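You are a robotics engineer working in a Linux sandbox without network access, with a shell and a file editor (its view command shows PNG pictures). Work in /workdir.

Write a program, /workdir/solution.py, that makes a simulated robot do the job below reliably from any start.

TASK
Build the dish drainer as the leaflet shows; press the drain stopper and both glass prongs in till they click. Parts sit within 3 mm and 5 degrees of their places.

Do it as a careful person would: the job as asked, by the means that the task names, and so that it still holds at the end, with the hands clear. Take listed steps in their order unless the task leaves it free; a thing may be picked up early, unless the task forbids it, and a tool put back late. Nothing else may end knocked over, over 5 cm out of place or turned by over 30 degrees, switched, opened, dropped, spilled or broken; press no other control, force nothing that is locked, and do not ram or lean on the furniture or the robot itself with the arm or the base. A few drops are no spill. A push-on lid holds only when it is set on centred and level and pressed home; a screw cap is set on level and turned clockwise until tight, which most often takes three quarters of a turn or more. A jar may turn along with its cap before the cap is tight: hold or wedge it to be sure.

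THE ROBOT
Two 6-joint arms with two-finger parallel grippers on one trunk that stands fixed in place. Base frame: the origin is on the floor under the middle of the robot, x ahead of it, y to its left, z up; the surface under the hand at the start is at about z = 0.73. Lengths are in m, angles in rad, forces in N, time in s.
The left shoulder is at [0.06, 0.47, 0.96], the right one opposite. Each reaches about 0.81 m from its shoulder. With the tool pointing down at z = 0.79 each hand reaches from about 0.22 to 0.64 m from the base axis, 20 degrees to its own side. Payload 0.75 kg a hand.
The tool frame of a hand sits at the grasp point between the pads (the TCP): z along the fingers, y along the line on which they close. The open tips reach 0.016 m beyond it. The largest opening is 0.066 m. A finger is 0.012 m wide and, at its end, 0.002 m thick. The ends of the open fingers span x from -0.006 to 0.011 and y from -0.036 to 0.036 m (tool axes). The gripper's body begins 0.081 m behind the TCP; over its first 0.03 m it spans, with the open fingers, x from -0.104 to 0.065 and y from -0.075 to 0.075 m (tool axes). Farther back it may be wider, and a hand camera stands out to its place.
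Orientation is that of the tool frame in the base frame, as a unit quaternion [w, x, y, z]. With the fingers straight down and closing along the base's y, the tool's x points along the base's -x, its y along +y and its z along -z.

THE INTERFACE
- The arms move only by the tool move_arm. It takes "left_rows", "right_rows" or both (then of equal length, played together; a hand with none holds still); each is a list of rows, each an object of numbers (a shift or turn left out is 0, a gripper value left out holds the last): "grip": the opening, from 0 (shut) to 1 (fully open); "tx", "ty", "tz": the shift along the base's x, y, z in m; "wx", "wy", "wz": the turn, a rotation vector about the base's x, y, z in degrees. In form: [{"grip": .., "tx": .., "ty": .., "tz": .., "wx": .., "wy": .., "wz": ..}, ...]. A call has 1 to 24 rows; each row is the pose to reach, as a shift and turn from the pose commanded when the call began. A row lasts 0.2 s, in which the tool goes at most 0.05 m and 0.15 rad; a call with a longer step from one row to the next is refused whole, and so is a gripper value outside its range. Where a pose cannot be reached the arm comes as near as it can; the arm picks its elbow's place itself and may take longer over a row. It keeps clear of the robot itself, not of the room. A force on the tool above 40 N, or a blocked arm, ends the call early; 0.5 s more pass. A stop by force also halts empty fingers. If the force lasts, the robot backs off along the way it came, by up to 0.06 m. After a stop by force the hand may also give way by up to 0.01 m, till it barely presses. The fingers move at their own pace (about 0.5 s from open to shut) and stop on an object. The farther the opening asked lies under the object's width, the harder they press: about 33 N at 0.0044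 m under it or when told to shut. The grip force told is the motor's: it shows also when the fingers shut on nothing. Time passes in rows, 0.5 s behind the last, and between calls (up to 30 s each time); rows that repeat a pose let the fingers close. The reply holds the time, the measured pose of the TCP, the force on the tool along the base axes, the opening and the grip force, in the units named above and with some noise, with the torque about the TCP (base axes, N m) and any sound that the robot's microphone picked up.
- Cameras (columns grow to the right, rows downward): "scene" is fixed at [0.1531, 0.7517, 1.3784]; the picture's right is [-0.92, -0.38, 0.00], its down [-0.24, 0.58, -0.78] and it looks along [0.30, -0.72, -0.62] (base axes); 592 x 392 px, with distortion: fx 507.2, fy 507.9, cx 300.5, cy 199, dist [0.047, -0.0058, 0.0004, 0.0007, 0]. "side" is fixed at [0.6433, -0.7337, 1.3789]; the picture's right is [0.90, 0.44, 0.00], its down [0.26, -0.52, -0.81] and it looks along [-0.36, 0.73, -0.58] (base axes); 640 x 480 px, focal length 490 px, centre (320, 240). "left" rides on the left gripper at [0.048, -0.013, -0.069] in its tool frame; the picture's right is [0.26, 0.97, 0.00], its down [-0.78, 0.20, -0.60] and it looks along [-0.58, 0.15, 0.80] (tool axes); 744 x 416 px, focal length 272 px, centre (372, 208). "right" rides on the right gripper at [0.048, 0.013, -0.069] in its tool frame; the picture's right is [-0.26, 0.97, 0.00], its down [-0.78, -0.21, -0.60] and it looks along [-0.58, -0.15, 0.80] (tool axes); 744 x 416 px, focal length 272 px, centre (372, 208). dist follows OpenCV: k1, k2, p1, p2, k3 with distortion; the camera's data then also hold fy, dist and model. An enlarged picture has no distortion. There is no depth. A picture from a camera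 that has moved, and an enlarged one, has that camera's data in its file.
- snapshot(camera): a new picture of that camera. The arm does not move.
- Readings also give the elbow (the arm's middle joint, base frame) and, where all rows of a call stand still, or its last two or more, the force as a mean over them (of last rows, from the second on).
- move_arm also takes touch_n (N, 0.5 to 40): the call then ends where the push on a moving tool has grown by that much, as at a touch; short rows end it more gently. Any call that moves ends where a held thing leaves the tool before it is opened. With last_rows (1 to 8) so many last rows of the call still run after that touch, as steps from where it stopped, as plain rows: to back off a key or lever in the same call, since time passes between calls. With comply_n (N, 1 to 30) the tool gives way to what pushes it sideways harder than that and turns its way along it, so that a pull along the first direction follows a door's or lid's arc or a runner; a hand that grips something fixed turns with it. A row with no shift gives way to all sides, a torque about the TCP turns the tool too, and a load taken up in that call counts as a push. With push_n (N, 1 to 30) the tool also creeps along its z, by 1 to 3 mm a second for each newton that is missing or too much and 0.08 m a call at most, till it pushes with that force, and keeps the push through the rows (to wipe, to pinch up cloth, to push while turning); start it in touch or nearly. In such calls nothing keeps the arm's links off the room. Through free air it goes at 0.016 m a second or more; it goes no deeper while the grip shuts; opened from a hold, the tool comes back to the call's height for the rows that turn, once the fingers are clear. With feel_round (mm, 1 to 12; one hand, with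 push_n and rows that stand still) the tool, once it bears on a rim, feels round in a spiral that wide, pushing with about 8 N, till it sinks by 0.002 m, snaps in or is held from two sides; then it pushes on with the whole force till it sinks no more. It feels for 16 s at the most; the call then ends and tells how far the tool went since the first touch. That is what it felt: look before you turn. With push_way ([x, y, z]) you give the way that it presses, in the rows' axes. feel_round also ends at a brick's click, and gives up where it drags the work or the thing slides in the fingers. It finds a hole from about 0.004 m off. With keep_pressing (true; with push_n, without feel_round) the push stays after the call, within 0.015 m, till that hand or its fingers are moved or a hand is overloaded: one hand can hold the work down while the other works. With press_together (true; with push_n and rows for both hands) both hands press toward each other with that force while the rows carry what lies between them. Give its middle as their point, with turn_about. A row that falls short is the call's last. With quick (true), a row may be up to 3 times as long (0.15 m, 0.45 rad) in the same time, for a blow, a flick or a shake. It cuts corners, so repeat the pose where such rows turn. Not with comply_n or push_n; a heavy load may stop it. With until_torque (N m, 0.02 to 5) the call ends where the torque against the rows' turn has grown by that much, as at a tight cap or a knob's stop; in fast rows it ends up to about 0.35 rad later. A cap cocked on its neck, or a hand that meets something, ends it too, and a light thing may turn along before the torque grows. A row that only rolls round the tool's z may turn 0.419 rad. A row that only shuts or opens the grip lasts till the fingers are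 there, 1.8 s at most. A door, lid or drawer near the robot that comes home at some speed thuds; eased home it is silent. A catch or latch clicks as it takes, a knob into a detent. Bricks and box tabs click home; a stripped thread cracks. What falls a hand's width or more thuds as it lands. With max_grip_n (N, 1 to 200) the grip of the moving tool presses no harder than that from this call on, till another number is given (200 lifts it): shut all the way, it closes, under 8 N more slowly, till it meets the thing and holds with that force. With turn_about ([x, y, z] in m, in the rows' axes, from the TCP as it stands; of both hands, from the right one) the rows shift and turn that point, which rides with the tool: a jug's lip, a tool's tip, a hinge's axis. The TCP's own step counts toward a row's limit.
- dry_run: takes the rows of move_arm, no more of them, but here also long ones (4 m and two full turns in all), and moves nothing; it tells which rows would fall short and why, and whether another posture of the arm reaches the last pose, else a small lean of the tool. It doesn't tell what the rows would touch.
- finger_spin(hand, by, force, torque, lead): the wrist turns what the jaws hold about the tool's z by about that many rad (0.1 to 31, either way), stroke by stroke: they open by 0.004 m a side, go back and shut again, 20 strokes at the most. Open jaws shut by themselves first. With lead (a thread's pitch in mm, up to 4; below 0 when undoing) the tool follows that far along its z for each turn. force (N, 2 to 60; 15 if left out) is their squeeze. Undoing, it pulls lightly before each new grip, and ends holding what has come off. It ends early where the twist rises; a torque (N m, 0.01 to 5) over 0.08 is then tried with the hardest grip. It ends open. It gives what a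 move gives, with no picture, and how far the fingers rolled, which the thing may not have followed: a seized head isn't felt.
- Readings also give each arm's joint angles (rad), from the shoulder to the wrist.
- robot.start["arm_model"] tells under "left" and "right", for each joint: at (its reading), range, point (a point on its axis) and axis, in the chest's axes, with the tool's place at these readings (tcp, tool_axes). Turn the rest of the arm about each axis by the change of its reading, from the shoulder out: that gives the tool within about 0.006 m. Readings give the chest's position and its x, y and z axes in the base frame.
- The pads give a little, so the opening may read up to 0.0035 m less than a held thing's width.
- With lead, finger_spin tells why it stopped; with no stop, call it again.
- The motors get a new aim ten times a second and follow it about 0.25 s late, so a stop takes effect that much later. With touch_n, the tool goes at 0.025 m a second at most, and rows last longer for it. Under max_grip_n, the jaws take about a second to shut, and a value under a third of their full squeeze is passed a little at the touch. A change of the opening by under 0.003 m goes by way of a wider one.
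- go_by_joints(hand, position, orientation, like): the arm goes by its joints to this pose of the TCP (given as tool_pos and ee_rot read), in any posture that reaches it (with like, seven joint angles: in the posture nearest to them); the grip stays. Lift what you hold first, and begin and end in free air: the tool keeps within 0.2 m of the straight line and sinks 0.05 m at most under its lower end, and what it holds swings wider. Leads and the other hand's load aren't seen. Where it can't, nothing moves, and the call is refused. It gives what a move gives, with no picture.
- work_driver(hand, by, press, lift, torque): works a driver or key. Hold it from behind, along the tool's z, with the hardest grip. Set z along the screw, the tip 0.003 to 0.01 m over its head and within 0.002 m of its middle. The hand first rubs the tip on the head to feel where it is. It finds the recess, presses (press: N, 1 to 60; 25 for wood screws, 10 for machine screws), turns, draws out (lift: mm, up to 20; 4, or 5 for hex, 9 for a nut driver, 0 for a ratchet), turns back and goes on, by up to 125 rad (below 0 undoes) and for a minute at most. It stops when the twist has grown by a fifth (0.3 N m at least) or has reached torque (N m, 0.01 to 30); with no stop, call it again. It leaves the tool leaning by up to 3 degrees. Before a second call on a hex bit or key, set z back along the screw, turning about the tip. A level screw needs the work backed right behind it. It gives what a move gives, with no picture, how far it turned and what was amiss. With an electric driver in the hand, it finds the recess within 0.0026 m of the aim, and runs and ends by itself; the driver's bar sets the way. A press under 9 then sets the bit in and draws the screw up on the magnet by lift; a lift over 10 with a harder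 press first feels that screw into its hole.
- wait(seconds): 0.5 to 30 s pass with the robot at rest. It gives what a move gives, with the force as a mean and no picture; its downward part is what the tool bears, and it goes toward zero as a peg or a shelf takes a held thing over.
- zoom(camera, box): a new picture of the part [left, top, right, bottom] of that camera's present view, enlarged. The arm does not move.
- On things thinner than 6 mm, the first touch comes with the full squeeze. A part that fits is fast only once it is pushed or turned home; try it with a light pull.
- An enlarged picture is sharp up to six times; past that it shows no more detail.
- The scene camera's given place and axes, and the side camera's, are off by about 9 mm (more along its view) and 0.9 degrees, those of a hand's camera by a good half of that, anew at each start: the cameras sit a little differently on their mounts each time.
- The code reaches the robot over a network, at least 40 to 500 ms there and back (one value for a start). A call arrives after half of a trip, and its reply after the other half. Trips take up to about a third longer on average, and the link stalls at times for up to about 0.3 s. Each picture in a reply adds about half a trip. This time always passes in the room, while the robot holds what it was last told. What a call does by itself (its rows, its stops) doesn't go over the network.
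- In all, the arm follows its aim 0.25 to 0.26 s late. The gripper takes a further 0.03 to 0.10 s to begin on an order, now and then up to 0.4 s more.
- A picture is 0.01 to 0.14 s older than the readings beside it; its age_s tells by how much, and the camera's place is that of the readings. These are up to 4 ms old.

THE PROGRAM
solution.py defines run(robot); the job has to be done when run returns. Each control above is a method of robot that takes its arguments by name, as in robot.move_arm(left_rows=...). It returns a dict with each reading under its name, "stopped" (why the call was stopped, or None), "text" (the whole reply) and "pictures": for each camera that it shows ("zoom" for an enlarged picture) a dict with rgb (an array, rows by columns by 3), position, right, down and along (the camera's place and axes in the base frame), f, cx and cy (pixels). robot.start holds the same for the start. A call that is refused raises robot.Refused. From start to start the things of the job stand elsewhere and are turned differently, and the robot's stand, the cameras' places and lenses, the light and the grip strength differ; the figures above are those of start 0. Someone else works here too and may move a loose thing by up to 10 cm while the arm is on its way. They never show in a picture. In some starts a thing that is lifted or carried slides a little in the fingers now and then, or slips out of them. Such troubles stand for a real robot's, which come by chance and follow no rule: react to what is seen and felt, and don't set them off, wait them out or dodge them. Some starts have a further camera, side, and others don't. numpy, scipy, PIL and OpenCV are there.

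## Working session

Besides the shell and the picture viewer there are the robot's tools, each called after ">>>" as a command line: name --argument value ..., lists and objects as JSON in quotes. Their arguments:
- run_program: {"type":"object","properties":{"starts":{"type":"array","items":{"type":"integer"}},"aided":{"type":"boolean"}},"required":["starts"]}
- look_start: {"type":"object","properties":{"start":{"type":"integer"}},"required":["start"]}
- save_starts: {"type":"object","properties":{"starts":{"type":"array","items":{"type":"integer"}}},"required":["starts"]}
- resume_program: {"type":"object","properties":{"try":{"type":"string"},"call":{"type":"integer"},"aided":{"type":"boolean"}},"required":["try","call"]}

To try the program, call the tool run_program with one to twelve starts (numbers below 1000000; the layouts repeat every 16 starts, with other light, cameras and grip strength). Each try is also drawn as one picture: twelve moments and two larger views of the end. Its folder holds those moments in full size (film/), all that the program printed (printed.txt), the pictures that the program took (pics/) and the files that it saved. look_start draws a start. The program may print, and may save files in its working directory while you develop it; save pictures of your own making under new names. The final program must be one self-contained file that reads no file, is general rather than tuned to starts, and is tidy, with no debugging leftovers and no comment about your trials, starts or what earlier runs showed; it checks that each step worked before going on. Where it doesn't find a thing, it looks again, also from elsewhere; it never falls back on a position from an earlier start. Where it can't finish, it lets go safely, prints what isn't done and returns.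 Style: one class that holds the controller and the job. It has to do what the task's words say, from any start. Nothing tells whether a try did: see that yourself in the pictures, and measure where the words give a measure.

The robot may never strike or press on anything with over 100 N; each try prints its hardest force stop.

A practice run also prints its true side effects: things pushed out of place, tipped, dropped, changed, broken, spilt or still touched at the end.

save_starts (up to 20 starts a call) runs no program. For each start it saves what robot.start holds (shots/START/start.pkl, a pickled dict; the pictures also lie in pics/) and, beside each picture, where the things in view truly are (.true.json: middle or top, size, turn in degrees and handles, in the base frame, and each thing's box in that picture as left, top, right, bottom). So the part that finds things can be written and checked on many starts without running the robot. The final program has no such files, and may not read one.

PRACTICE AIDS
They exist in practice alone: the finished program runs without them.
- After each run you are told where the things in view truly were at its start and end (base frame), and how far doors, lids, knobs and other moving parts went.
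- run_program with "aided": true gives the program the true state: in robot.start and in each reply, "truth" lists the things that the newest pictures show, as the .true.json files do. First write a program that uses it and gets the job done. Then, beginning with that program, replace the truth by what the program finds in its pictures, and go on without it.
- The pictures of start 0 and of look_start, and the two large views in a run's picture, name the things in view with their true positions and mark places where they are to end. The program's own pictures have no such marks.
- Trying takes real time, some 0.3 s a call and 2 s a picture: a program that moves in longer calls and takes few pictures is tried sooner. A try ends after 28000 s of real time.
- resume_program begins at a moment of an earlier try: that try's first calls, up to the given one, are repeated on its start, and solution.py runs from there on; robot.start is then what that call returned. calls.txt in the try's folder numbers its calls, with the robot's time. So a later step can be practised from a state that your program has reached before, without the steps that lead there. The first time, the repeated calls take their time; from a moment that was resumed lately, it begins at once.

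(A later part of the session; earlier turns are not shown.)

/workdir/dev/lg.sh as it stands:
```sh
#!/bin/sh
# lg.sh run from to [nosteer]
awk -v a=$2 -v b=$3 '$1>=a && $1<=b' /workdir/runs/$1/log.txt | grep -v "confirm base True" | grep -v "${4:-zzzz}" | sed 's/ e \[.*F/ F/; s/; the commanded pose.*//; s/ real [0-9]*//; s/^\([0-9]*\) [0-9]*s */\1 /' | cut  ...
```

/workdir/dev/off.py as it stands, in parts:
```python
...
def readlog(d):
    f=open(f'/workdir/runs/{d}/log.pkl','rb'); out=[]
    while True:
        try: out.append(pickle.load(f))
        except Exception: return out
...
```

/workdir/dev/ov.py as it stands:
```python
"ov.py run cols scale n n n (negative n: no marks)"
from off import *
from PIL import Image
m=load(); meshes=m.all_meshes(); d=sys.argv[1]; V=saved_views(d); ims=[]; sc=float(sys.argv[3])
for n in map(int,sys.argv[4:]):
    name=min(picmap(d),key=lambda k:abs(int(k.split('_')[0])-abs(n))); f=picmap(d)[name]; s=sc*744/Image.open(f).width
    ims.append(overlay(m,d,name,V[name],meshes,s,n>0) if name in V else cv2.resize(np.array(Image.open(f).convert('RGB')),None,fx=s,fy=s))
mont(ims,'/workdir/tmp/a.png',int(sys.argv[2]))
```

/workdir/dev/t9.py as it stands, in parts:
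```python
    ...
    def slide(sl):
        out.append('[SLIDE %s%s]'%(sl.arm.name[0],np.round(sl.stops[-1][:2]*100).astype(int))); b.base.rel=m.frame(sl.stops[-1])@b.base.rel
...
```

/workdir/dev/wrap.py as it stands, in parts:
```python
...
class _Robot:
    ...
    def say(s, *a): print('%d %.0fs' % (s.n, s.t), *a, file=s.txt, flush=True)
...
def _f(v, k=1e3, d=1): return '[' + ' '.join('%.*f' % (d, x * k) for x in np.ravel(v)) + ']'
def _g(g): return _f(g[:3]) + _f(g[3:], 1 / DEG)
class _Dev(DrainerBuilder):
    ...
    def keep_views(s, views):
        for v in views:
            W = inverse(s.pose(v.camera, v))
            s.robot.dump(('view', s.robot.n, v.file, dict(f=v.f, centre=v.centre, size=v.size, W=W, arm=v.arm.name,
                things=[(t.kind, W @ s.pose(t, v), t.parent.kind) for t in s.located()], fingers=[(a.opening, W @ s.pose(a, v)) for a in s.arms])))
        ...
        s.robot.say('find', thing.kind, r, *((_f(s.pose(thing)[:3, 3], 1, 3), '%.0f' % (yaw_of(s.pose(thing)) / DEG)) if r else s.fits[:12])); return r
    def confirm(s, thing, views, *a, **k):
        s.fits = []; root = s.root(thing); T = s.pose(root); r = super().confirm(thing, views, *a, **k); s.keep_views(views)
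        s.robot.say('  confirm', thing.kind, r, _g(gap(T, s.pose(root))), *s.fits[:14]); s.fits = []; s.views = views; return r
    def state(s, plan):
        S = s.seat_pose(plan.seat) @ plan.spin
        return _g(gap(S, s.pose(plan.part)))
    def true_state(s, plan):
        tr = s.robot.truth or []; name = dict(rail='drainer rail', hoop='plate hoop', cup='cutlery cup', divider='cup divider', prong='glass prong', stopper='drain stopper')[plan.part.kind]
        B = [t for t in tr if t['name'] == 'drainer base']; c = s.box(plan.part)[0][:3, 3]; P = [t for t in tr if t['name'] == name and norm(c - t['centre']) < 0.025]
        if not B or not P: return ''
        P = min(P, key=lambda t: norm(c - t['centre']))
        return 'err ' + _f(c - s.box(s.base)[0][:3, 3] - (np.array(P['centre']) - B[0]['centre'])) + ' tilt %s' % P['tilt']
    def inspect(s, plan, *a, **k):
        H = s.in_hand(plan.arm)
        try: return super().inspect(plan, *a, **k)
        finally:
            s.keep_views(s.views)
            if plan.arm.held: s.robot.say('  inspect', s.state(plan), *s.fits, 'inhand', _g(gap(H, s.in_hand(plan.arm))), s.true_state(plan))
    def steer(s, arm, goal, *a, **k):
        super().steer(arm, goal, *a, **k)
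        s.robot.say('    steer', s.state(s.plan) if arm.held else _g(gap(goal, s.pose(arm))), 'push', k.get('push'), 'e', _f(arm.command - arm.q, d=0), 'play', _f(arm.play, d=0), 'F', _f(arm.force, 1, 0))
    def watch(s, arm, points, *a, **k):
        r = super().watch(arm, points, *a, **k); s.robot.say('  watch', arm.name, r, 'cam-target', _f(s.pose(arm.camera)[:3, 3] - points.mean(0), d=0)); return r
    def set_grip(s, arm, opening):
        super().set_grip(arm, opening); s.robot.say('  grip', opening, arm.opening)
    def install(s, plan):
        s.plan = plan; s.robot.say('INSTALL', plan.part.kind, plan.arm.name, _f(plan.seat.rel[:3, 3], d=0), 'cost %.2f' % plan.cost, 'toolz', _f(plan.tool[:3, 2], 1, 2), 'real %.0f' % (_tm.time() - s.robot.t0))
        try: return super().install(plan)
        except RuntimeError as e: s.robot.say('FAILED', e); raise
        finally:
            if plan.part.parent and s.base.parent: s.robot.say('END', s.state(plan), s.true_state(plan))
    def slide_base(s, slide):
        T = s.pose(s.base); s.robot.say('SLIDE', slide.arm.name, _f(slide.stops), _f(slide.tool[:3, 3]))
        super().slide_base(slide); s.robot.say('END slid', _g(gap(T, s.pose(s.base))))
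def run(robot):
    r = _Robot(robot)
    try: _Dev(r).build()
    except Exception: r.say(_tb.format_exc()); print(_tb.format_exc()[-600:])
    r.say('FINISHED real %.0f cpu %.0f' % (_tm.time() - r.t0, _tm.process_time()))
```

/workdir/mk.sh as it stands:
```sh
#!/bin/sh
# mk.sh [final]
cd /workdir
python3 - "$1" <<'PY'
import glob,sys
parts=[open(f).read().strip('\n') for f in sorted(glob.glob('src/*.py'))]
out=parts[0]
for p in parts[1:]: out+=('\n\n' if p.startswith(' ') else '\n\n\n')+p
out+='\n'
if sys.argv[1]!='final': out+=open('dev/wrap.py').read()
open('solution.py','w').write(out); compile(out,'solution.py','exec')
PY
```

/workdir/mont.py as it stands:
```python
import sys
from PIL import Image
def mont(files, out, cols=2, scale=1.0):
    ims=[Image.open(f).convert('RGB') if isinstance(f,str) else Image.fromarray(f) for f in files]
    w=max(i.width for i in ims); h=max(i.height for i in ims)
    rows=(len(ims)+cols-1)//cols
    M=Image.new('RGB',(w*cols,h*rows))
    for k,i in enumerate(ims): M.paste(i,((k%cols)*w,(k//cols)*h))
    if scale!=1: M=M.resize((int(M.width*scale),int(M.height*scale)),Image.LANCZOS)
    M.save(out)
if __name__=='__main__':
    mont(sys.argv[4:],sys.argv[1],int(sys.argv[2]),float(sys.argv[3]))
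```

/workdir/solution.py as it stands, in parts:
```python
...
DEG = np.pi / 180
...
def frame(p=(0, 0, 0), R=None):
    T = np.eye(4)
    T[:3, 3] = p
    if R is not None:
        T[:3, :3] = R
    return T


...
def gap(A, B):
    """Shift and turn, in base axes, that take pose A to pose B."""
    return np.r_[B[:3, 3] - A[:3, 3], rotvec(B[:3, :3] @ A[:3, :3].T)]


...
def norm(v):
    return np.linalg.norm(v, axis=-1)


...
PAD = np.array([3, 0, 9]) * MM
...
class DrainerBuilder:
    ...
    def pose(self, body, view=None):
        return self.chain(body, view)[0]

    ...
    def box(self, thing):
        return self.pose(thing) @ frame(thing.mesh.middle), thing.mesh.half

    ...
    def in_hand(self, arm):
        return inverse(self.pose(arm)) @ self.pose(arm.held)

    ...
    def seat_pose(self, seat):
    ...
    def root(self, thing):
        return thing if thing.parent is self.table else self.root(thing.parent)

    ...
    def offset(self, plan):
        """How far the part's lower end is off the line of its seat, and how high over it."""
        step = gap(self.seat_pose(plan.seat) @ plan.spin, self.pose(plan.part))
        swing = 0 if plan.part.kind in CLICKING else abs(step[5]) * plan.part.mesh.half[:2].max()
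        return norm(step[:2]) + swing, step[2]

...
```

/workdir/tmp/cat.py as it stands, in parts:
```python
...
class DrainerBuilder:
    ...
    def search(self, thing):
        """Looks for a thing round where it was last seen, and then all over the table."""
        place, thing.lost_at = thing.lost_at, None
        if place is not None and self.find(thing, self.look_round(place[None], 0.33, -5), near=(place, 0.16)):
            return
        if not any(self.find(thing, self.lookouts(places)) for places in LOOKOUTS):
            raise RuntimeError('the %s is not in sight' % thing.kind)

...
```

View /workdir/tmp/a.png

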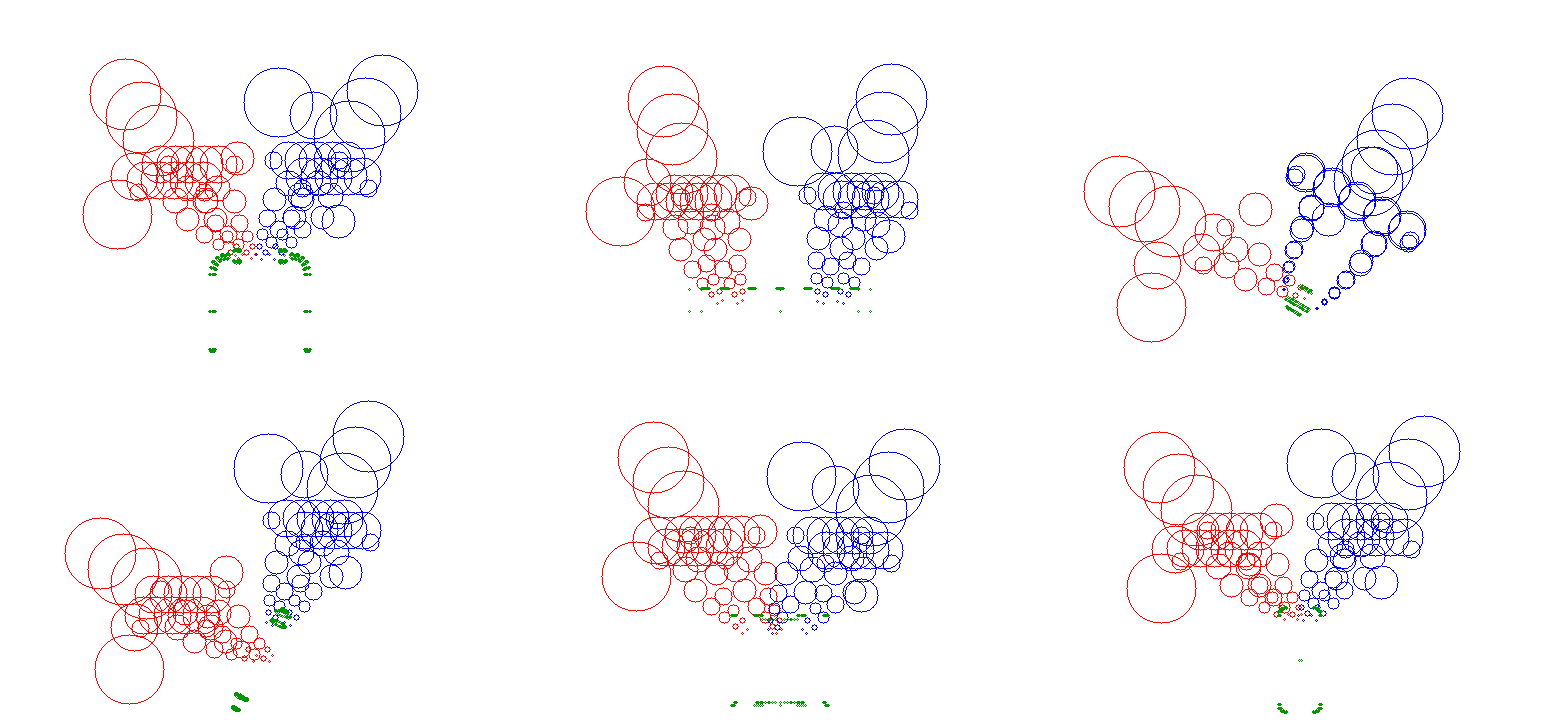

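```bash
cd /workdir/dev && python3 - <<'E'
s=open('wrap.py').read()
a=s.index("    def confirm(s, thing"); b=s.index("def run(robot):")
s=s[:a]+'''    def confirm(s, thing, views, *a, **k):
        s.fits = []; root = s.root(thing); T = s.pose(root)
        try: super().confirm(thing, views, *a, **k)
        finally:
            s.keep_views(views); s.robot.say('  confirm', thing.kind, bool(root.parent), _g(gap(T, s.pose(root))), *s.fits[:14]); s.fits = []
    def measure_held(s, arm, views):
        s.fits = []; H = s.in_hand(arm)
        try: super().measure_held(arm, views)
        finally:
            s.keep_views(views); s.robot.say('  held', s.state() if s.plan else '', *s.fits, 'inhand', _g(gap(H, s.in_hand(arm))), s.true_state(arm.held)); s.fits = []
    def state(s):
        return _g(gap(s.seat_pose(s.plan.seat) @ s.plan.spin, s.pose(s.plan.part)))
    def true_state(s, part):
        tr = s.robot.truth or []; name = dict(rail='drainer rail', hoop='plate hoop', cup='cutlery cup', divider='cup divider', prong='glass prong', stopper='drain stopper')[part.kind]
        B = [t for t in tr if t['name'] == 'drainer base']; c = s.box(part)[0][:3, 3]; P = [t for t in tr if t['name'] == name and norm(c - t['centre']) < 0.025]
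        if not P: return ''
        P = min(P, key=lambda t: norm(c - t['centre']))
        return 'err ' + _f(c - P['centre'] - ((s.pose(s.base) @ [.001, 0, .012, 1])[:3] - B[0]['centre'] if B else 0)) + ' tilt %.1f/%s' % (np.arccos(min(1, s.pose(part)[2, 2])) / DEG, P['tilt'])
    def steer(s, arm, goal, *a, **k):
        super().steer(arm, goal, *a, **k)
        s.robot.say('    steer', s.state() if arm.held and s.plan else _g(gap(goal, s.pose(arm))), 'push', k.get('push'), 'F', _f(arm.force, 1, 0))
    def watch(s, arm, points, *a, **k):
        r = super().watch(arm, points, *a, **k); s.robot.say('  watch', arm.name, r, 'cam-target', _f(s.pose(arm.camera)[:3, 3] - points.mean(0), d=0)); return r
    def set_grip(s, arm, opening):
        super().set_grip(arm, opening); s.robot.say('  grip %.4f' % opening, arm.opening)
    def desc(s, g):
        T = g.tool @ frame(PAD); return '%s %s%d/%d' % (g.part.kind, g.arm.name[0].upper(), round(np.arccos(-T[2, 2]) / DEG), round(1e3 * norm(T[:2, 3])))
    def pick(s, grip, seat):
        s.robot.say('PICK', s.desc(grip), 'real %.0f' % (_tm.time() - s.robot.t0)); super().pick(grip, seat)
    def change_hands(s, grip, meeting):
        s.robot.say('PASS', s.desc(grip)); super().change_hands(grip, meeting)
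    def place(s, plan):
        s.plan = plan; s.robot.say('PLACE', plan.part.kind, plan.arm.name, _f(plan.seat.rel[:3, 3], d=0))
        try: return super().place(plan)
        finally: s.plan = None
    def sink(s, plan):
        r = super().sink(plan)
        if not r: s.robot.say('STUCK', s.state())
        return r
    def sits(s, part, seat, views):
        s.fits = []; r = super().sits(part, seat, views); s.keep_views(views)
        s.robot.say('END', part.kind, r, *s.fits, *((_f(s.offset(part, seat)), s.true_state(part)) if part.parent else ())); return r
    def advance(s):
        try: super().advance()
        except RuntimeError as e: s.robot.say('FAILED', e); raise
    def slide_base(s, slide):
        T = s.pose(s.base); s.robot.say('SLIDE', slide.arm.name[0].upper(), _f(slide.stops[-1][:2], d=0), 'at', _f(slide.tool[:3, 3]))
        super().slide_base(slide); s.robot.say('END slid', _g(gap(T, s.pose(s.base))))
'''+s[b:]
open('wrap.py','w').write(s)
E
cat > sm.sh <<'E'
#!/bin/sh
# sm.sh run start...
r=$1; shift
for s in "$@"; do echo "== $s: $(grep -E "PICK|FAILED|SLIDE|STUCK|FINISHED|PASS|STRAIGHT|Error|!! [^N]|reach" /workdir/runs/${r}_start$s/log.txt | sed 's/^\([0-9]*\) [0-9]*s */\1 /; s/ real [0-9]*$//; s/PICK \(.\)[a-z]* /\1/; s/ at \[.*//; s/\(STUCK [^]]*\]\).*/\1/' | cut -c1-60 | tr '\n' '|')"; done
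E
cd .. && ./mk.sh && cp solution.py tmp/sol_019.py && cd dev && OMP_NUM_THREADS=1 python3 t9.py 2 12
```

```text
2  sR0/0:0.0 rL15/30:0.3 rR10/30:7.0!![SLIDE l[-10  -8]][SLIDE l[0 9]] hL5/0:0.1 hL10/0:0.1 hL20/0:0.2 hL25/10:0.5 hL35/19:1.6 cR0/0:0.1 dR10/0:0.1 pR5/0:0.0 pR5/0:0.0 19s
12  sR35/0:0.7 rR0/0:0.1 rR20/60:0.5[SLIDE r[-10   3]] hL5/0:0.1 hL15/0:0.1 hL20/10:0.4 hL25/9:2.0 hL20/19:3.8!!>R55/9(29)>L55/19(0)>R15/19(30) cR0/0:0.1 dR5/0:0.1 pR0/0:0.0 pR0/0:0.0 17s
```

>>> run_program --starts '[14,15,6,11]' --aided true

```text
start 14: the program ran to its end; ended at 1072 s after 724 calls; force stops 1, the hardest at 40 N; side effects: none; picture: runs/019_start14/film.png
truly, at the start (base frame, m): drainer base middle [0.427, -0.129, 0.742], turned 90.0 degrees; drainer rail middle [0.248, 0.086, 0.741], turned -82.0 degrees; drainer rail middle [0.269, -0.189, 0.741], turned -97.0 degrees; plate hoop middle [0.418, 0.282, 0.789], turned -60.0 degrees; plate hoop middle [0.437, 0.249, 0.789], turned -60.0 degrees; plate hoop middle [0.455, 0.216, 0.789], turned -60.0 degrees; plate hoop middle [0.474, 0.183, 0.789], turned -60.0 degrees; plate hoop middle [0.493, 0.15, 0.789], turned -60.0 degrees; cutlery cup middle [0.542, -0.487, 0.775], turned 139.0 degrees; cup divider middle [0.261, -0.358, 0.792], turned -121.0 degrees; glass prong middle [0.527, -0.337, 0.793], turned 90.0 degrees; glass prong middle [0.527, -0.389, 0.793], turned 90.0 degrees; drain stopper middle [0.404, -0.453, 0.743], turned 169.0 degrees; hoop holder middle [0.455, 0.216, 0.752], turned -60.0 degrees; divider rack middle [0.261, -0.358, 0.75], turned -121.0 degrees; prong holder middle [0.527, -0.363, 0.74], turned -90.0 degrees
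truly, at the end (base frame, m): drainer base middle [0.335, -0.09, 0.742], turned 90.0 degrees; drainer rail middle [0.39, -0.137, 0.749], turned -90.0 degrees; drainer rail middle [0.28, -0.137, 0.749], turned -90.0 degrees; plate hoop middle [0.335, -0.166, 0.789], turned -90.0 degrees; plate hoop middle [0.334, -0.201, 0.789], turned -90.0 degrees; plate hoop middle [0.334, -0.137, 0.789], turned -90.0 degrees; plate hoop middle [0.334, -0.105, 0.789], turned -90.0 degrees; plate hoop middle [0.335, -0.073, 0.789], turned -90.0 degrees; cutlery cup middle [0.289, 0.021, 0.783], turned 90.0 degrees; cup divider middle [0.29, 0.021, 0.794], turned -90.0 degrees; glass prong middle [0.368, 0.044, 0.797], turned 119.0 degrees; glass prong middle [0.368, -0.006, 0.797], turned 151.0 degrees; drain stopper middle [0.408, 0.02, 0.754], turned 168.0 degrees; divider rack middle [0.261, -0.358, 0.75], turned -122.0 degrees; prong holder middle [0.527, -0.362, 0.74], turned -90.0 degrees; short mould wall middle [0.402, 0.635, 0.767], turned -90.0 degrees
Setback: the stopper is not where it was
Setback: stopped in row 5 (right hand): the force on the tool passed its limit at 40 N (the readings are from after the stop); the commanded pose is now the measured one

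start 15: the program ran to its end; ended at 695 s after 551 calls; force stops 0; side effects: none; picture: runs/019_start15/film.png
truly, at the start (base frame, m): drainer base middle [0.452, 0.084, 0.742], turned -92.0 degrees; drainer rail middle [0.224, 0.268, 0.741], turned 86.0 degrees; drainer rail middle [0.213, -0.151, 0.741], turned 89.0 degrees; plate hoop middle [0.335, 0.473, 0.789], turned -77.0 degrees; plate hoop middle [0.343, 0.436, 0.789], turned -77.0 degrees; plate hoop middle [0.352, 0.398, 0.789], turned -77.0 degrees; plate hoop middle [0.36, 0.361, 0.789], turned -77.0 degrees; plate hoop middle [0.368, 0.324, 0.789], turned -77.0 degrees; cutlery cup middle [0.3, -0.148, 0.775], turned -62.0 degrees; cup divider middle [0.436, -0.257, 0.792], turned -57.0 degrees; glass prong middle [0.542, -0.173, 0.793], turned 86.0 degrees; glass prong middle [0.538, -0.225, 0.793], turned 86.0 degrees; drain stopper middle [0.409, -0.18, 0.743], turned 121.0 degrees; hoop holder middle [0.352, 0.398, 0.752], turned -77.0 degrees; divider rack middle [0.436, -0.257, 0.75], turned -57.0 degrees; prong holder middle [0.54, -0.199, 0.74], turned -94.0 degrees
truly, at the end (base frame, m): drainer base middle [0.452, 0.084, 0.742], turned -92.0 degrees; drainer rail middle [0.399, 0.133, 0.749], turned 88.0 degrees; drainer rail middle [0.509, 0.129, 0.749], turned -92.0 degrees; plate hoop middle [0.456, 0.198, 0.789], turned -92.0 degrees; plate hoop middle [0.455, 0.166, 0.789], turned -92.0 degrees; plate hoop middle [0.453, 0.134, 0.789], turned -92.0 degrees; plate hoop middle [0.453, 0.101, 0.789], turned -92.0 degrees; plate hoop middle [0.451, 0.067, 0.789], turned -92.0 degrees; cutlery cup middle [0.492, -0.029, 0.783], turned 88.0 degrees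; cup divider middle [0.492, -0.029, 0.794], turned -92.0 degrees; glass prong middle [0.415, 0.001, 0.797], turned 117.0 degrees; glass prong middle [0.413, -0.049, 0.797], turned 117.0 degrees; drain stopper middle [0.374, -0.022, 0.754], turned 55.0 degrees; hoop holder middle [0.353, 0.398, 0.752], turned -78.0 degrees; divider rack middle [0.437, -0.256, 0.75], turned -56.0 degrees; prong holder middle [0.539, -0.2, 0.74], turned -95.0 degrees
Setback: the stopper is not where it was

start 6: the program ran to its end; ended at 610 s after 534 calls; force stops 0; side effects: none; picture: runs/019_start6/film.png
truly, at the start (base frame, m): drainer base middle [0.42, -0.047, 0.742], turned -89.0 degrees; drainer rail middle [0.269, 0.088, 0.741], turned 89.0 degrees; drainer rail middle [0.263, -0.155, 0.741], turned -84.0 degrees; plate hoop middle [0.481, 0.342, 0.789], turned -107.0 degrees; plate hoop middle [0.47, 0.306, 0.789], turned -107.0 degrees; plate hoop middle [0.459, 0.269, 0.789], turned -107.0 degrees; plate hoop middle [0.449, 0.233, 0.789], turned -107.0 degrees; plate hoop middle [0.438, 0.196, 0.789], turned -107.0 degrees; cutlery cup middle [0.307, -0.379, 0.775], turned 8.0 degrees; cup divider middle [0.435, -0.37, 0.792], turned -85.0 degrees; glass prong middle [0.522, -0.333, 0.793], turned 87.0 degrees; glass prong middle [0.519, -0.385, 0.793], turned 87.0 degrees; drain stopper middle [0.235, -0.287, 0.743], turned -136.0 degrees; hoop holder middle [0.459, 0.269, 0.752], turned -107.0 degrees; divider rack middle [0.435, -0.37, 0.75], turned -85.0 degrees; leaflet middle [0.678, -0.093, 0.863], turned -89.0 degrees
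truly, at the end (base frame, m): drainer base middle [0.34, -0.007, 0.742], turned -90.0 degrees; drainer rail middle [0.395, 0.039, 0.749], turned 90.0 degrees; drainer rail middle [0.285, 0.04, 0.749], turned -90.0 degrees; plate hoop middle [0.34, 0.103, 0.789], turned -90.0 degrees; plate hoop middle [0.34, 0.04, 0.789], turned -90.0 degrees; plate hoop middle [0.34, 0.071, 0.789], turned -91.0 degrees; plate hoop middle [0.34, 0.007, 0.789], turned -90.0 degrees; plate hoop middle [0.339, -0.022, 0.789], turned -90.0 degrees; cutlery cup middle [0.383, -0.12, 0.783], turned -90.0 degrees; cup divider middle [0.383, -0.12, 0.794], turned -90.0 degrees; glass prong middle [0.306, -0.091, 0.797], turned 120.0 degrees; glass prong middle [0.306, -0.141, 0.797], turned 150.0 degrees; drain stopper middle [0.266, -0.116, 0.754], turned -109.0 degrees; divider rack middle [0.435, -0.37, 0.75], turned -85.0 degrees; hoop holder middle [0.455, 0.271, 0.752], turned -107.0 degrees; prong holder middle [0.52, -0.36, 0.74], turned -93.0 degrees

start 11: the program ran to its end; ended at 636 s after 404 calls; force stops 0; side effects: dd rail1 on the floor; picture: runs/019_start11/film.png
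truly, at the start (base frame, m): drainer base middle [0.552, 0.047, 0.742], turned -86.0 degrees; drainer rail middle [0.365, 0.237, 0.741], turned 68.0 degrees; drainer rail middle [0.337, -0.167, 0.741], turned 90.0 degrees; plate hoop middle [0.553, 0.441, 0.789], turned -100.0 degrees; plate hoop middle [0.546, 0.404, 0.789], turned -100.0 degrees; plate hoop middle [0.54, 0.366, 0.789], turned -100.0 degrees; plate hoop middle [0.533, 0.329, 0.789], turned -100.0 degrees; plate hoop middle [0.527, 0.291, 0.789], turned -100.0 degrees; cutlery cup middle [0.424, -0.212, 0.775], turned 20.0 degrees; cup divider middle [0.509, -0.293, 0.792], turned -98.0 degrees; glass prong middle [0.591, -0.193, 0.793], turned 93.0 degrees; glass prong middle [0.593, -0.245, 0.793], turned 93.0 degrees; drain stopper middle [0.529, -0.378, 0.743], turned -3.0 degrees; divider rack middle [0.509, -0.293, 0.75], turned -98.0 degrees; prong holder middle [0.592, -0.219, 0.74], turned -87.0 degrees; hoop holder middle [0.54, 0.366, 0.752], turned -100.0 degrees
truly, at the end (base frame, m): drainer base middle [0.552, 0.047, 0.742], turned -86.0 degrees; drainer rail middle [0.494, 0.09, 0.749], turned 93.0 degrees; drainer rail middle [0.404, 0.153, 0.011], turned -59.0 degrees; plate hoop middle [0.548, 0.446, 0.789], turned -99.0 degrees; plate hoop middle [0.542, 0.409, 0.789], turned -99.0 degrees; plate hoop middle [0.535, 0.371, 0.789], turned -99.0 degrees; plate hoop middle [0.528, 0.334, 0.789], turned -99.0 degrees; plate hoop middle [0.522, 0.296, 0.789], turned -99.0 degrees; cutlery cup middle [0.455, -0.199, 0.775], turned -11.0 degrees; cup divider middle [0.509, -0.293, 0.792], turned -98.0 degrees; glass prong middle [0.591, -0.193, 0.793], turned 93.0 degrees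; glass prong middle [0.593, -0.245, 0.793], turned 93.0 degrees; drain stopper middle [0.485, -0.067, 0.754], turned -26.0 degrees; hoop holder middle [0.535, 0.371, 0.752], turned -99.0 degrees; divider rack middle [0.509, -0.293, 0.75], turned -98.0 degrees; prong holder middle [0.592, -0.219, 0.74], turned -87.0 degrees
Setback: stopped in row 4 (left hand): the arm was blocked (hand on something outside); the commanded pose is now the measured one
Setback: the rail is not seen in the hand
Setback: the rail is not seen in the hand
Setback: the rail is not seen in the hand
Setback: the rail is not seen in the hand
Setback: the rail is not seen in the hand
Setback: the rail is not seen in the hand
Setback: the rail is not seen in the hand
Setback: the rail is not seen in the hand
Setback: the rail is not seen in the hand
Setback: the rail is not seen in the hand
Setback: the rail is not seen in the hand
Setback: the rail is not seen in the hand
Setback: the rail is not seen in the hand
Setback: the rail slipped out of the fingers
Setback: the rail is not in sight
Setback: the rail is not in sight
Setback: the rail is not in sight
Setback: the rail is not in sight
Setback: the rail is not in sight
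Setback: the rail is not in sight
Setback: the rail is not in sight
Setback: the rail is not in sight
Not fitted: rail, hoop, hoop, hoop, hoop, hoop, cup, divider, prong, prong
```

```bash
cd /workdir && dev/sm.sh 019 14 15 6 11 | cut -c1-900; n=$(grep -m1 "arm was blocked" runs/019_start11/log.txt | cut -d' ' -f1); dev/lg.sh 019_start11 $((n-22)) $((n+12))
```

```text
== 14: 12 sR20/0|19 FAILED the stopper is not where it was|25 sR20/0|64 rR5/60|105 rR12/60|144 SLIDE R [-95 44]|161 hL45/0|162 !! stopped in row 5 (right hand): the force on the tool |162 FAILED stopped in row 5 (right hand): the force on the t|162 hL45/0|195 STUCK [2.0 -1.6 20.7]|224 hL50/19|235 PASS hoop R20/19|273 STUCK [-2.2 -0.1 21.6]|300 hL50/19|311 PASS hoop R20/19|361 hL50/19|372 PASS hoop R15/19|419 hL55/9|430 PASS hoop R20/19|472 STUCK [1.1 2.7 20.7]|500 cR0/0|540 dR5/0|578 STUCK [-3.0 -5.2 1.9]|604 STUCK [-0.8 -5.1 2.2]|611 STUCK [0.0 -6.5 1.2]|643 pR5/0|682 pR15/0|724 FINISHED real 1318 cpu 48|
== 15: 12 sR0/0|19 FAILED the stopper is not where it was|26 sR5/0|64 rL21/0|105 rR26/60|117 PASS rail L5/60|167 hL0/0|209 hL0/0|250 hL0/0|279 STUCK [0.6 -1.7 20.9]|306 hL5/0|346 hL10/0|386 cR30/0|423 dR35/0|463 STUCK [-4.0 -2.7 0.6]|476 pR5/0|513 pR15/0|551 FINISHED real 896 cpu 38|
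== 6: 12 sR20/0|47 rR5/60|86 rL5/60|126 SLIDE R [-90 45]|144 hL0/0|174 STUCK [1.6 -4.4 21.5]|203 hL0/0|246 hL0/0|286 hL5/0|328 hL20/0|367 cR5/0|405 dR5/0|452 pR0/0|494 pR0/0|534 FINISHED real 787 cpu 37|
== 11: 12 sR10/0|48 rL5/0|88 rL30/60|122 !! stopped in row 4 (left hand): the arm was blocked (ha|122 FAILED stopped in row 4 (left hand): the arm was blocked|123 PASS rail R15/30|128 FAILED the rail is not seen in the hand|129 PASS rail R15/30|134 FAILED the rail is not seen in the hand|135 PASS rail R15/30|140 FAILED the rail is not seen in the hand|141 PASS rail R15/30|146 FAILED the rail is not seen in the hand|147 PASS rail R15/30|152 FAILED the rail is not seen in the hand|153 PASS rail R15/30|158 FAILED the rail is not seen in the hand|159 PASS rail R15/30|164 FAILED the rail is not seen in the hand|165 PASS rail R15/30|170 FAILED the rail is not seen in the hand|171 PASS rail R15/30|176 FAILED the rail is not seen in the hand|177 PASS rail R15/30|182 FAILED the rail is not seen in the hand|183 PASS rail R15/30|188 FAILED the rail is not seen in the hand|189 PASS rail R15/30|194 F
100 held  raf:0.25/287 raf:0.76/280 inhand [16.0 -0.2 19.2][0.1 9.0 -0.0] err [0.6 0.7 0.1] tilt 9.7/10
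100 PLACE rail left [-46 55 8]
102 watch right True cam-target [-169 -74 69]
104 held [-4.7 0.8 122.1][26.0 0.5 -1.0] raf:0.12/280 rah:0.17/240 raf:0.24/281 rah:0.17/262 raf:0.17/248 rah:0.82/268 inhand [26.0 -3.0 19.5][-0.3 27.2 2.7] err [-2.5 -9
106 steer [-5.2 -0.8 33.6][-0.3 0.5 0.0] push None F [-20 1 8]
107 steer [-2.2 0.4 28.8][-0.1 0.7 0.2] push None F [-22 3 8]
108 steer [-1.0 0.8 26.2][0.1 -0.0 -0.1] push None F [-24 3 8]
110 held [2.2 3.3 20.9][3.4 2.2 0.2] raf:0.31/229 rao:0.67/343 inhand [4.6 2.9 1.7][0.4 3.3 -1.8] err [1.6 -10.0 -1.1] tilt 4.1/5
111 steer [8.5 1.0 33.2][-0.6 -1.3 0.3] push None F [7 -2 7]
112 steer [6.1 1.5 33.2][-0.6 -0.9 0.4] push None F [18 -2 4]
113 steer [4.3 1.5 31.2][-0.2 -0.4 0.2] push None F [19 -1 6]
114 steer [4.7 1.1 32.1][-0.4 -0.9 0.3] push None F [23 -3 7]
115 steer [3.1 0.9 31.1][-0.2 -0.7 0.3] push None F [8 -1 13]
117 held [3.0 -0.4 27.1][3.7 -0.1 0.3] raf:0.38/198 rao:0.69/325 inhand [3.9 0.2 2.8][0.1 3.9 -0.2] err [2.0 -12.8 -0.9] tilt 3.7/4
118 steer [5.3 -4.3 43.7][-0.5 -2.2 -0.2] push None F [-16 1 24]
119 steer [3.9 -3.0 42.6][-0.6 -1.0 -0.4] push None F [-15 1 26]
120 steer [7.7 -2.8 43.3][-0.8 -1.9 0.2] push None F [17 -2 24]
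121 steer [7.7 -2.4 42.9][-0.8 -1.4 0.3] push None F [19 -5 25]
122 !! stopped in row 4 (left hand): the arm was blocked (hand on something outside)
122 FAILED stopped in row 4 (left hand): the arm was blocked (hand on something outside)
123 held  raf:0.37/197 raf:0.11/285 raf:0.09/211 inhand [0.0 0.0 0.0][0.0 0.0 0.0] err [2.0 -13.3 0.8] tilt 1.8/1
123 PASS rail R15/30
128 held  raf:0.11/245 raf:0.10/289 raf:0.22/290 inhand [0.0 0.0 0.0][0.0 0.0 0.0] err [7.0 -10.6 -5.4] tilt 30.9/33
128 FAILED the rail is not seen in the hand
129 held  raf:0.19/240 raf:0.12/298 raf:0.12/283 inhand [0.0 0.0 0.0][0.0 0.0 0.0] err [7.0 -10.6 -6.4] tilt 30.9/33
129 PASS rail R15/30
134 held  raf:0.08/242 raf:0.10/271 raf:0.23/270 inhand [0.0 0.0 0.0][0.0 0.0 0.0] err [6.8 -10.7 -5.9] tilt 30.9/33
134 FAILED the rail is not seen in the hand
```

```bash
cd /workdir && W=220 dev/lg.sh 019_start11 88 104; for s in 14 15 6; do grep "held" runs/019_start$s/log.txt | grep " ra[fho]:" | awk '{print $1, $(NF-0)}' | tr '\n' ' '; echo; done; cd dev; python3 ov.py 019_start11 2 0.9 100 103 104 117
```

```text
88 END rail True rao:0.86/391 raf:0.86/254 [1.2 -0.1] err [0.3 1.1 -0.1] tilt 0.4/0
88 PICK rail L30/60
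91 confirm rail True [2.2 0.1 -0.1][-0.0 0.0 -0.1] raf:0.87/300
93 confirm rail True [-0.0 0.3 -0.1][-0.0 -0.0 -0.0] raf:0.86/298
94 steer [0.8 -0.5 -0.4][-0.1 0.5 0.3] push None F [-12 20 4]
96 steer [0.2 0.1 0.3][0.1 -0.2 0.1] push None F [-13 22 6]
98 grip 0.0000 0.0231
100 held  raf:0.25/287 raf:0.76/280 inhand [16.0 -0.2 19.2][0.1 9.0 -0.0] err [0.6 0.7 0.1] tilt 9.7/10
100 PLACE rail left [-46 55 8]
102 watch right True cam-target [-169 -74 69]
104 held [-4.7 0.8 122.1][26.0 0.5 -1.0] raf:0.12/280 rah:0.17/240 raf:0.24/281 rah:0.17/262 raf:0.17/248 rah:0.82/268 inhand [26.0 -3.0 19.5][-0.3 27.2 2.7] err [-2.5 -9.9 -5.1] tilt 26.0/26
76 0.6/0 80 0.2/0 86 0.3/1 92 0.3/0 117 12.3/13 121 1.6/2 127 0.1/0 131 0.3/0 
75 20.8/21 80 1.2/1 86 0.4/0 90 0.3/1 117 16.9/16 123 60.7/61 124 61.6/61 126 61.3/61 137 60.6/60 142 2.6/3 148 0.7/1 153 0.3/1 
58 0.4/0 62 1.2/1 68 0.3/1 73 0.3/1 97 4.2/4 102 0.9/1 108 0.0/0 113 0.4/0 
```

View /workdir/tmp/a.png

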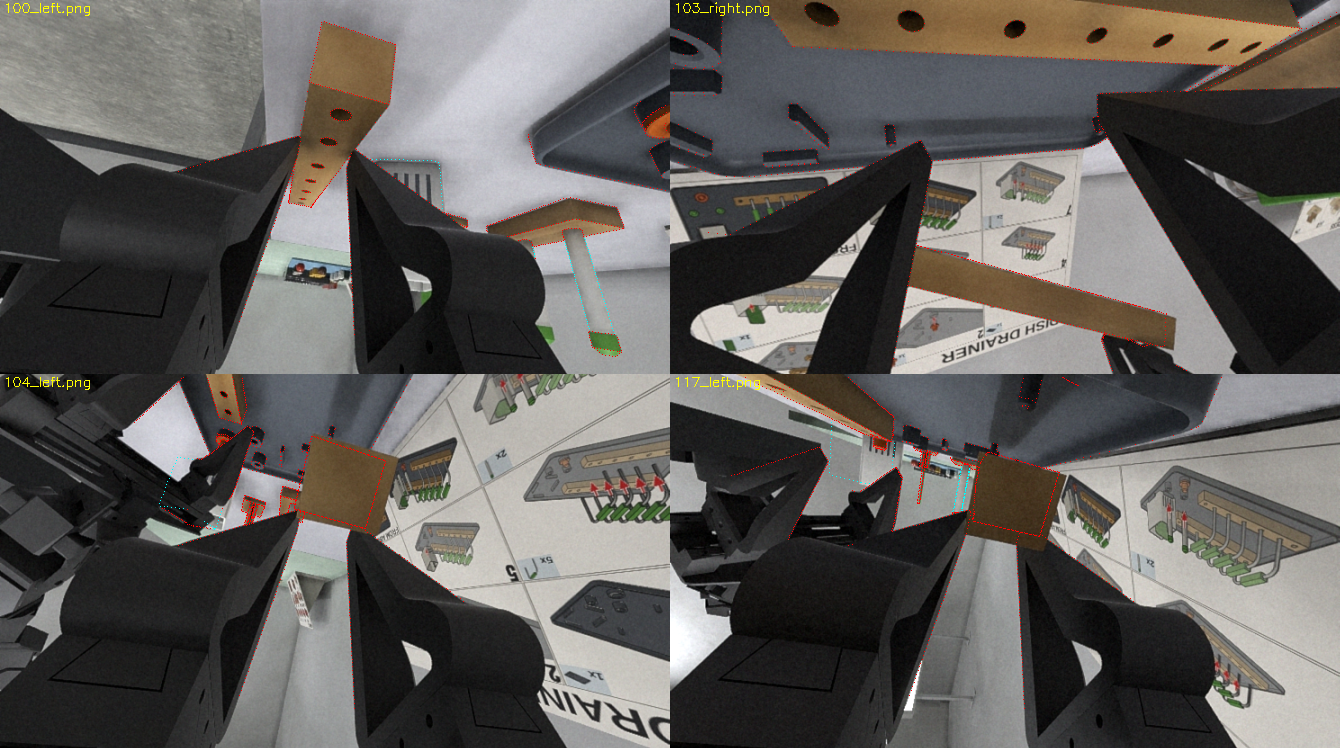

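```bash
cd /workdir/dev && python3 - <<'E'
from off import *
import re
for d in sorted(os.path.basename(p) for p in glob.glob('/workdir/runs/01[4589]_*')):
    L=[x for x in readlog(d) if x[0]=='move_arm']
    f=[np.median([x[3][a+'_grip_force'] for x in L if x[3][a+'_grip_force']>8] or [0]) for a in('left','right')]
    print(d[:3],d[9:],f[0],f[1],end=' | ')
print()
L=[x for x in readlog('019_start11') if x[0]=='move_arm']
print([(x[1],x[3]['left_grip_force'],x[3]['left_grip_width'],round(x[3]['time_s'])) for x in L if 97<x[1]<112])
for s in (14,15,6):
  for l in open(f'/workdir/runs/019_start{s}/log.txt'):
    g=re.search(r' (\w\w)[fho]:.*inhand \[(.*?)\]\[(.*?)\]',l)
    if g:
        a=np.array(g[2].split(),float); r=np.array(g[3].split(),float)
        if abs(r[1])>2.5 or abs(a[2])>3: print(s,l.split()[0],g[1],a,r)
E
```

```text
014 0 33.0 33.0 | 014 1 33.0 33.0 | 014 3 33.1 33.1 | 014 5 28.0 28.0 | 014 6 33.0 33.0 | 014 7 26.0 26.0 | 015 10 28.0 28.0 | 015 11 23.9 31.0 | 015 12 28.9 29.0 | 015 13 32.9 33.0 | 015 14 0.0 19.9 | 015 15 0.0 33.0 | 015 2 29.0 29.0 | 015 3 33.0 33.0 | 015 4 33.0 33.0 | 015 6 33.0 33.1 | 015 9 29.0 29.0 | 018 0 33.0 33.0 | 018 1 33.0 33.0 | 018 9 29.0 28.95 | 019 11 31.0 30.9 | 019 14 20.0 20.0 | 019 15 33.0 33.1 | 019 6 33.0 33.0 | 
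[(98, 31.0, 0.0231, 152), (99, 30.3, 0.023, 155), (101, 30.9, 0.023, 162), (102, 30.9, 0.023, 166), (105, 31.0, 0.023, 170), (106, 30.7, 0.023, 172), (107, 31.3, 0.023, 173), (108, 31.0, 0.023, 175), (111, 31.2, 0.023, 178)]
14 117 ra [ 0.2  0.7 -3.2] [-4.3 -0.2  0.3]
14 589 di [-4.2  0.1 -0.3] [-0.  -2.7  0.2]
14 619 di [-5.8 -0.1  0.6] [ 0.  -3.7  0.3]
15 117 ra [-0.9  0.5  3.1] [-2.3 -0.5 -0.5]
15 321 ho [0.9 1.7 6.5] [-1.   0.1 -0.1]
15 409 cu [-2.3  0.1  3.7] [-0.1 -0.1 -0.1]
6 23 st [ 1.2  0.  -1.1] [0.2 2.6 0.1]
6 97 ra [ 0.8 -0.2  4.1] [-0.3  4.4  0.3]
```

```bash
cd /workdir && W=190 dev/lg.sh 019_start14 562 582; echo; W=190 dev/lg.sh 019_start14 186 198;  echo; W=190 dev/lg.sh 019_start6 165 177; echo; W=190 dev/lg.sh 019_start14 152 163
```

```text
562 steer [0.1 0.1 90.0][-0.2 0.2 0.1] push None F [3 8 5]
564 held [0.2 -0.1 90.0][-0.4 0.2 0.1] dih:0.81/179 dio:0.75/280 inhand [0.3 0.0 -0.1][-0.0 0.1 -0.0] err [0.8 -0.4 0.6] tilt 0.4/0
565 steer [0.3 -0.1 87.7][-0.4 0.2 0.0] push None F [4 7 5]
566 steer [0.3 0.0 85.9][-0.5 0.0 0.0] push None F [3 5 4]
567 steer [1.1 0.2 83.0][-0.3 -0.2 0.0] push 0.0 F [2 5 6]
568 steer [0.7 -0.3 78.3][-0.4 -0.1 -0.0] push 0.0 F [4 8 4]
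569 steer [-1.6 -2.4 59.9][-0.2 0.2 -0.2] push 0.0 F [6 14 3]
570 steer [-0.7 -0.5 50.3][0.4 -0.0 0.1] push 0.0 F [1 3 5]
571 steer [-0.4 -0.8 39.0][0.3 -0.2 0.1] push 0.0 F [-3 -9 1]
572 steer [-0.6 -1.9 28.3][0.2 -0.1 -0.1] push 0.0 F [-4 -7 2]
573 steer [-1.5 -2.3 19.8][0.6 -0.2 0.1] push 0.0 F [4 5 5]
574 steer [-1.6 -2.1 15.2][0.6 -0.2 0.1] push 0.0 F [-4 -12 3]
575 steer [-1.4 -2.1 12.2][0.3 -0.1 0.1] push 0.0 F [-9 -18 -1]
576 steer [-1.4 -2.5 10.4][0.1 0.0 0.2] push 0.0 F [-6 -13 2]
577 steer [-0.9 -1.7 9.7][0.3 -0.1 0.1] push 0.0 F [-1 -2 3]
578 steer [-3.0 -5.2 1.9][-0.1 0.3 0.1] push 4.0 F [-7 -16 3]
578 STUCK [-3.0 -5.2 1.9][-0.1 0.3 0.1]
581 held [-1.5 -6.0 0.9][-0.7 -0.0 -0.2] dih:0.45/152 dio:0.46/63 inhand [0.9 -0.2 0.3][0.1 0.7 -0.0] err [0.8 -2.0 -1.4] tilt 0.8/2

186 steer [-0.8 2.1 29.5][0.1 0.1 0.0] push None F [-6 27 1]
187 steer [0.4 0.9 27.5][0.1 -0.1 -0.0] push None F [-6 26 1]
189 held [0.6 1.0 27.7][0.2 -0.1 -0.0] hof:0.80/192 hoo:0.66/290 inhand [-0.3 0.0 0.1][-0.0 -0.1 0.0] err [-0.7 0.9 -0.3] tilt 0.2/0
190 steer [0.9 -2.2 27.1][-0.4 -0.1 -0.1] push None F [-4 12 3]
191 steer [0.6 0.0 23.7][0.1 -0.0 -0.2] push None F [-4 24 0]
192 steer [0.8 -1.9 22.6][-0.4 -0.1 0.1] push 0.0 F [-1 4 4]
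193 steer [0.9 -1.4 21.3][-0.0 -0.1 0.2] push 0.0 F [-5 27 3]
194 steer [1.0 -1.6 21.2][0.1 -0.0 0.1] push 0.0 F [-6 23 5]
195 steer [2.0 -1.6 20.7][0.2 -0.3 0.1] push 2.0 F [-2 9 8]
195 STUCK [2.0 -1.6 20.7][0.2 -0.3 0.1]
198 held [0.4 -1.2 20.6][0.3 0.7 0.7] hof:0.77/193 hoo:0.67/294 inhand [1.3 0.1 -1.1][-0.4 0.9 -0.3] err [-0.2 0.6 -0.4] tilt 0.7/1

166 held [-0.8 1.2 35.4][-0.6 -0.1 -0.3] hof:0.79/128 hoo:0.63/278 inhand [0.3 -0.2 0.3][0.2 0.3 -0.0] err [-0.5 1.9 0.4] tilt 0.6/1
167 steer [-0.4 3.1 29.2][0.6 0.4 -0.3] push None F [-11 16 -2]
168 steer [-1.5 0.5 26.9][0.3 0.6 0.2] push None F [-10 15 0]
170 held [-1.6 0.5 26.8][0.3 0.6 0.2] hof:0.78/126 hoo:0.59/290 inhand [0.0 0.0 -0.1][-0.0 0.0 -0.0] err [-0.7 1.5 -0.2] tilt 0.7/0
171 steer [0.5 -0.5 25.1][0.3 0.0 0.2] push None F [-7 11 1]
172 steer [-0.2 -2.1 23.2][0.2 0.3 -0.5] push 0.0 F [-8 8 2]
173 steer [0.9 -3.5 21.8][-0.0 0.1 -0.2] push 0.0 F [-6 12 3]
174 steer [1.6 -4.4 21.5][-0.4 -0.1 -0.2] push 0.0 F [8 -12 13]
174 STUCK [1.6 -4.4 21.5][-0.4 -0.1 -0.2]
177 held [1.2 -4.7 21.8][-0.5 0.1 -0.2] hof:0.79/127 hoo:0.57/314 inhand [0.5 -0.2 -0.1][0.1 0.3 -0.0] err [-0.4 2.0 -0.3] tilt 0.5/0

152 steer [-0.7 -0.9 -1.9][-0.0 0.2 0.0] push None F [-2 -1 5]
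154 grip 0.0000 0.0027
158 grip 0.0160 0.0159
161 END slid [-91.2 39.1 0.0][-0.0 0.0 0.3]
161 PICK hoop L45/0
162 !! stopped in row 5 (right hand): the force on the tool passed its limit at 40 N (the readings are from after the stop)
162 FAILED stopped in row 5 (right hand): the force on the tool passed its limit at 40 N (the readings are from after the stop)
162 PICK hoop L45/0
```

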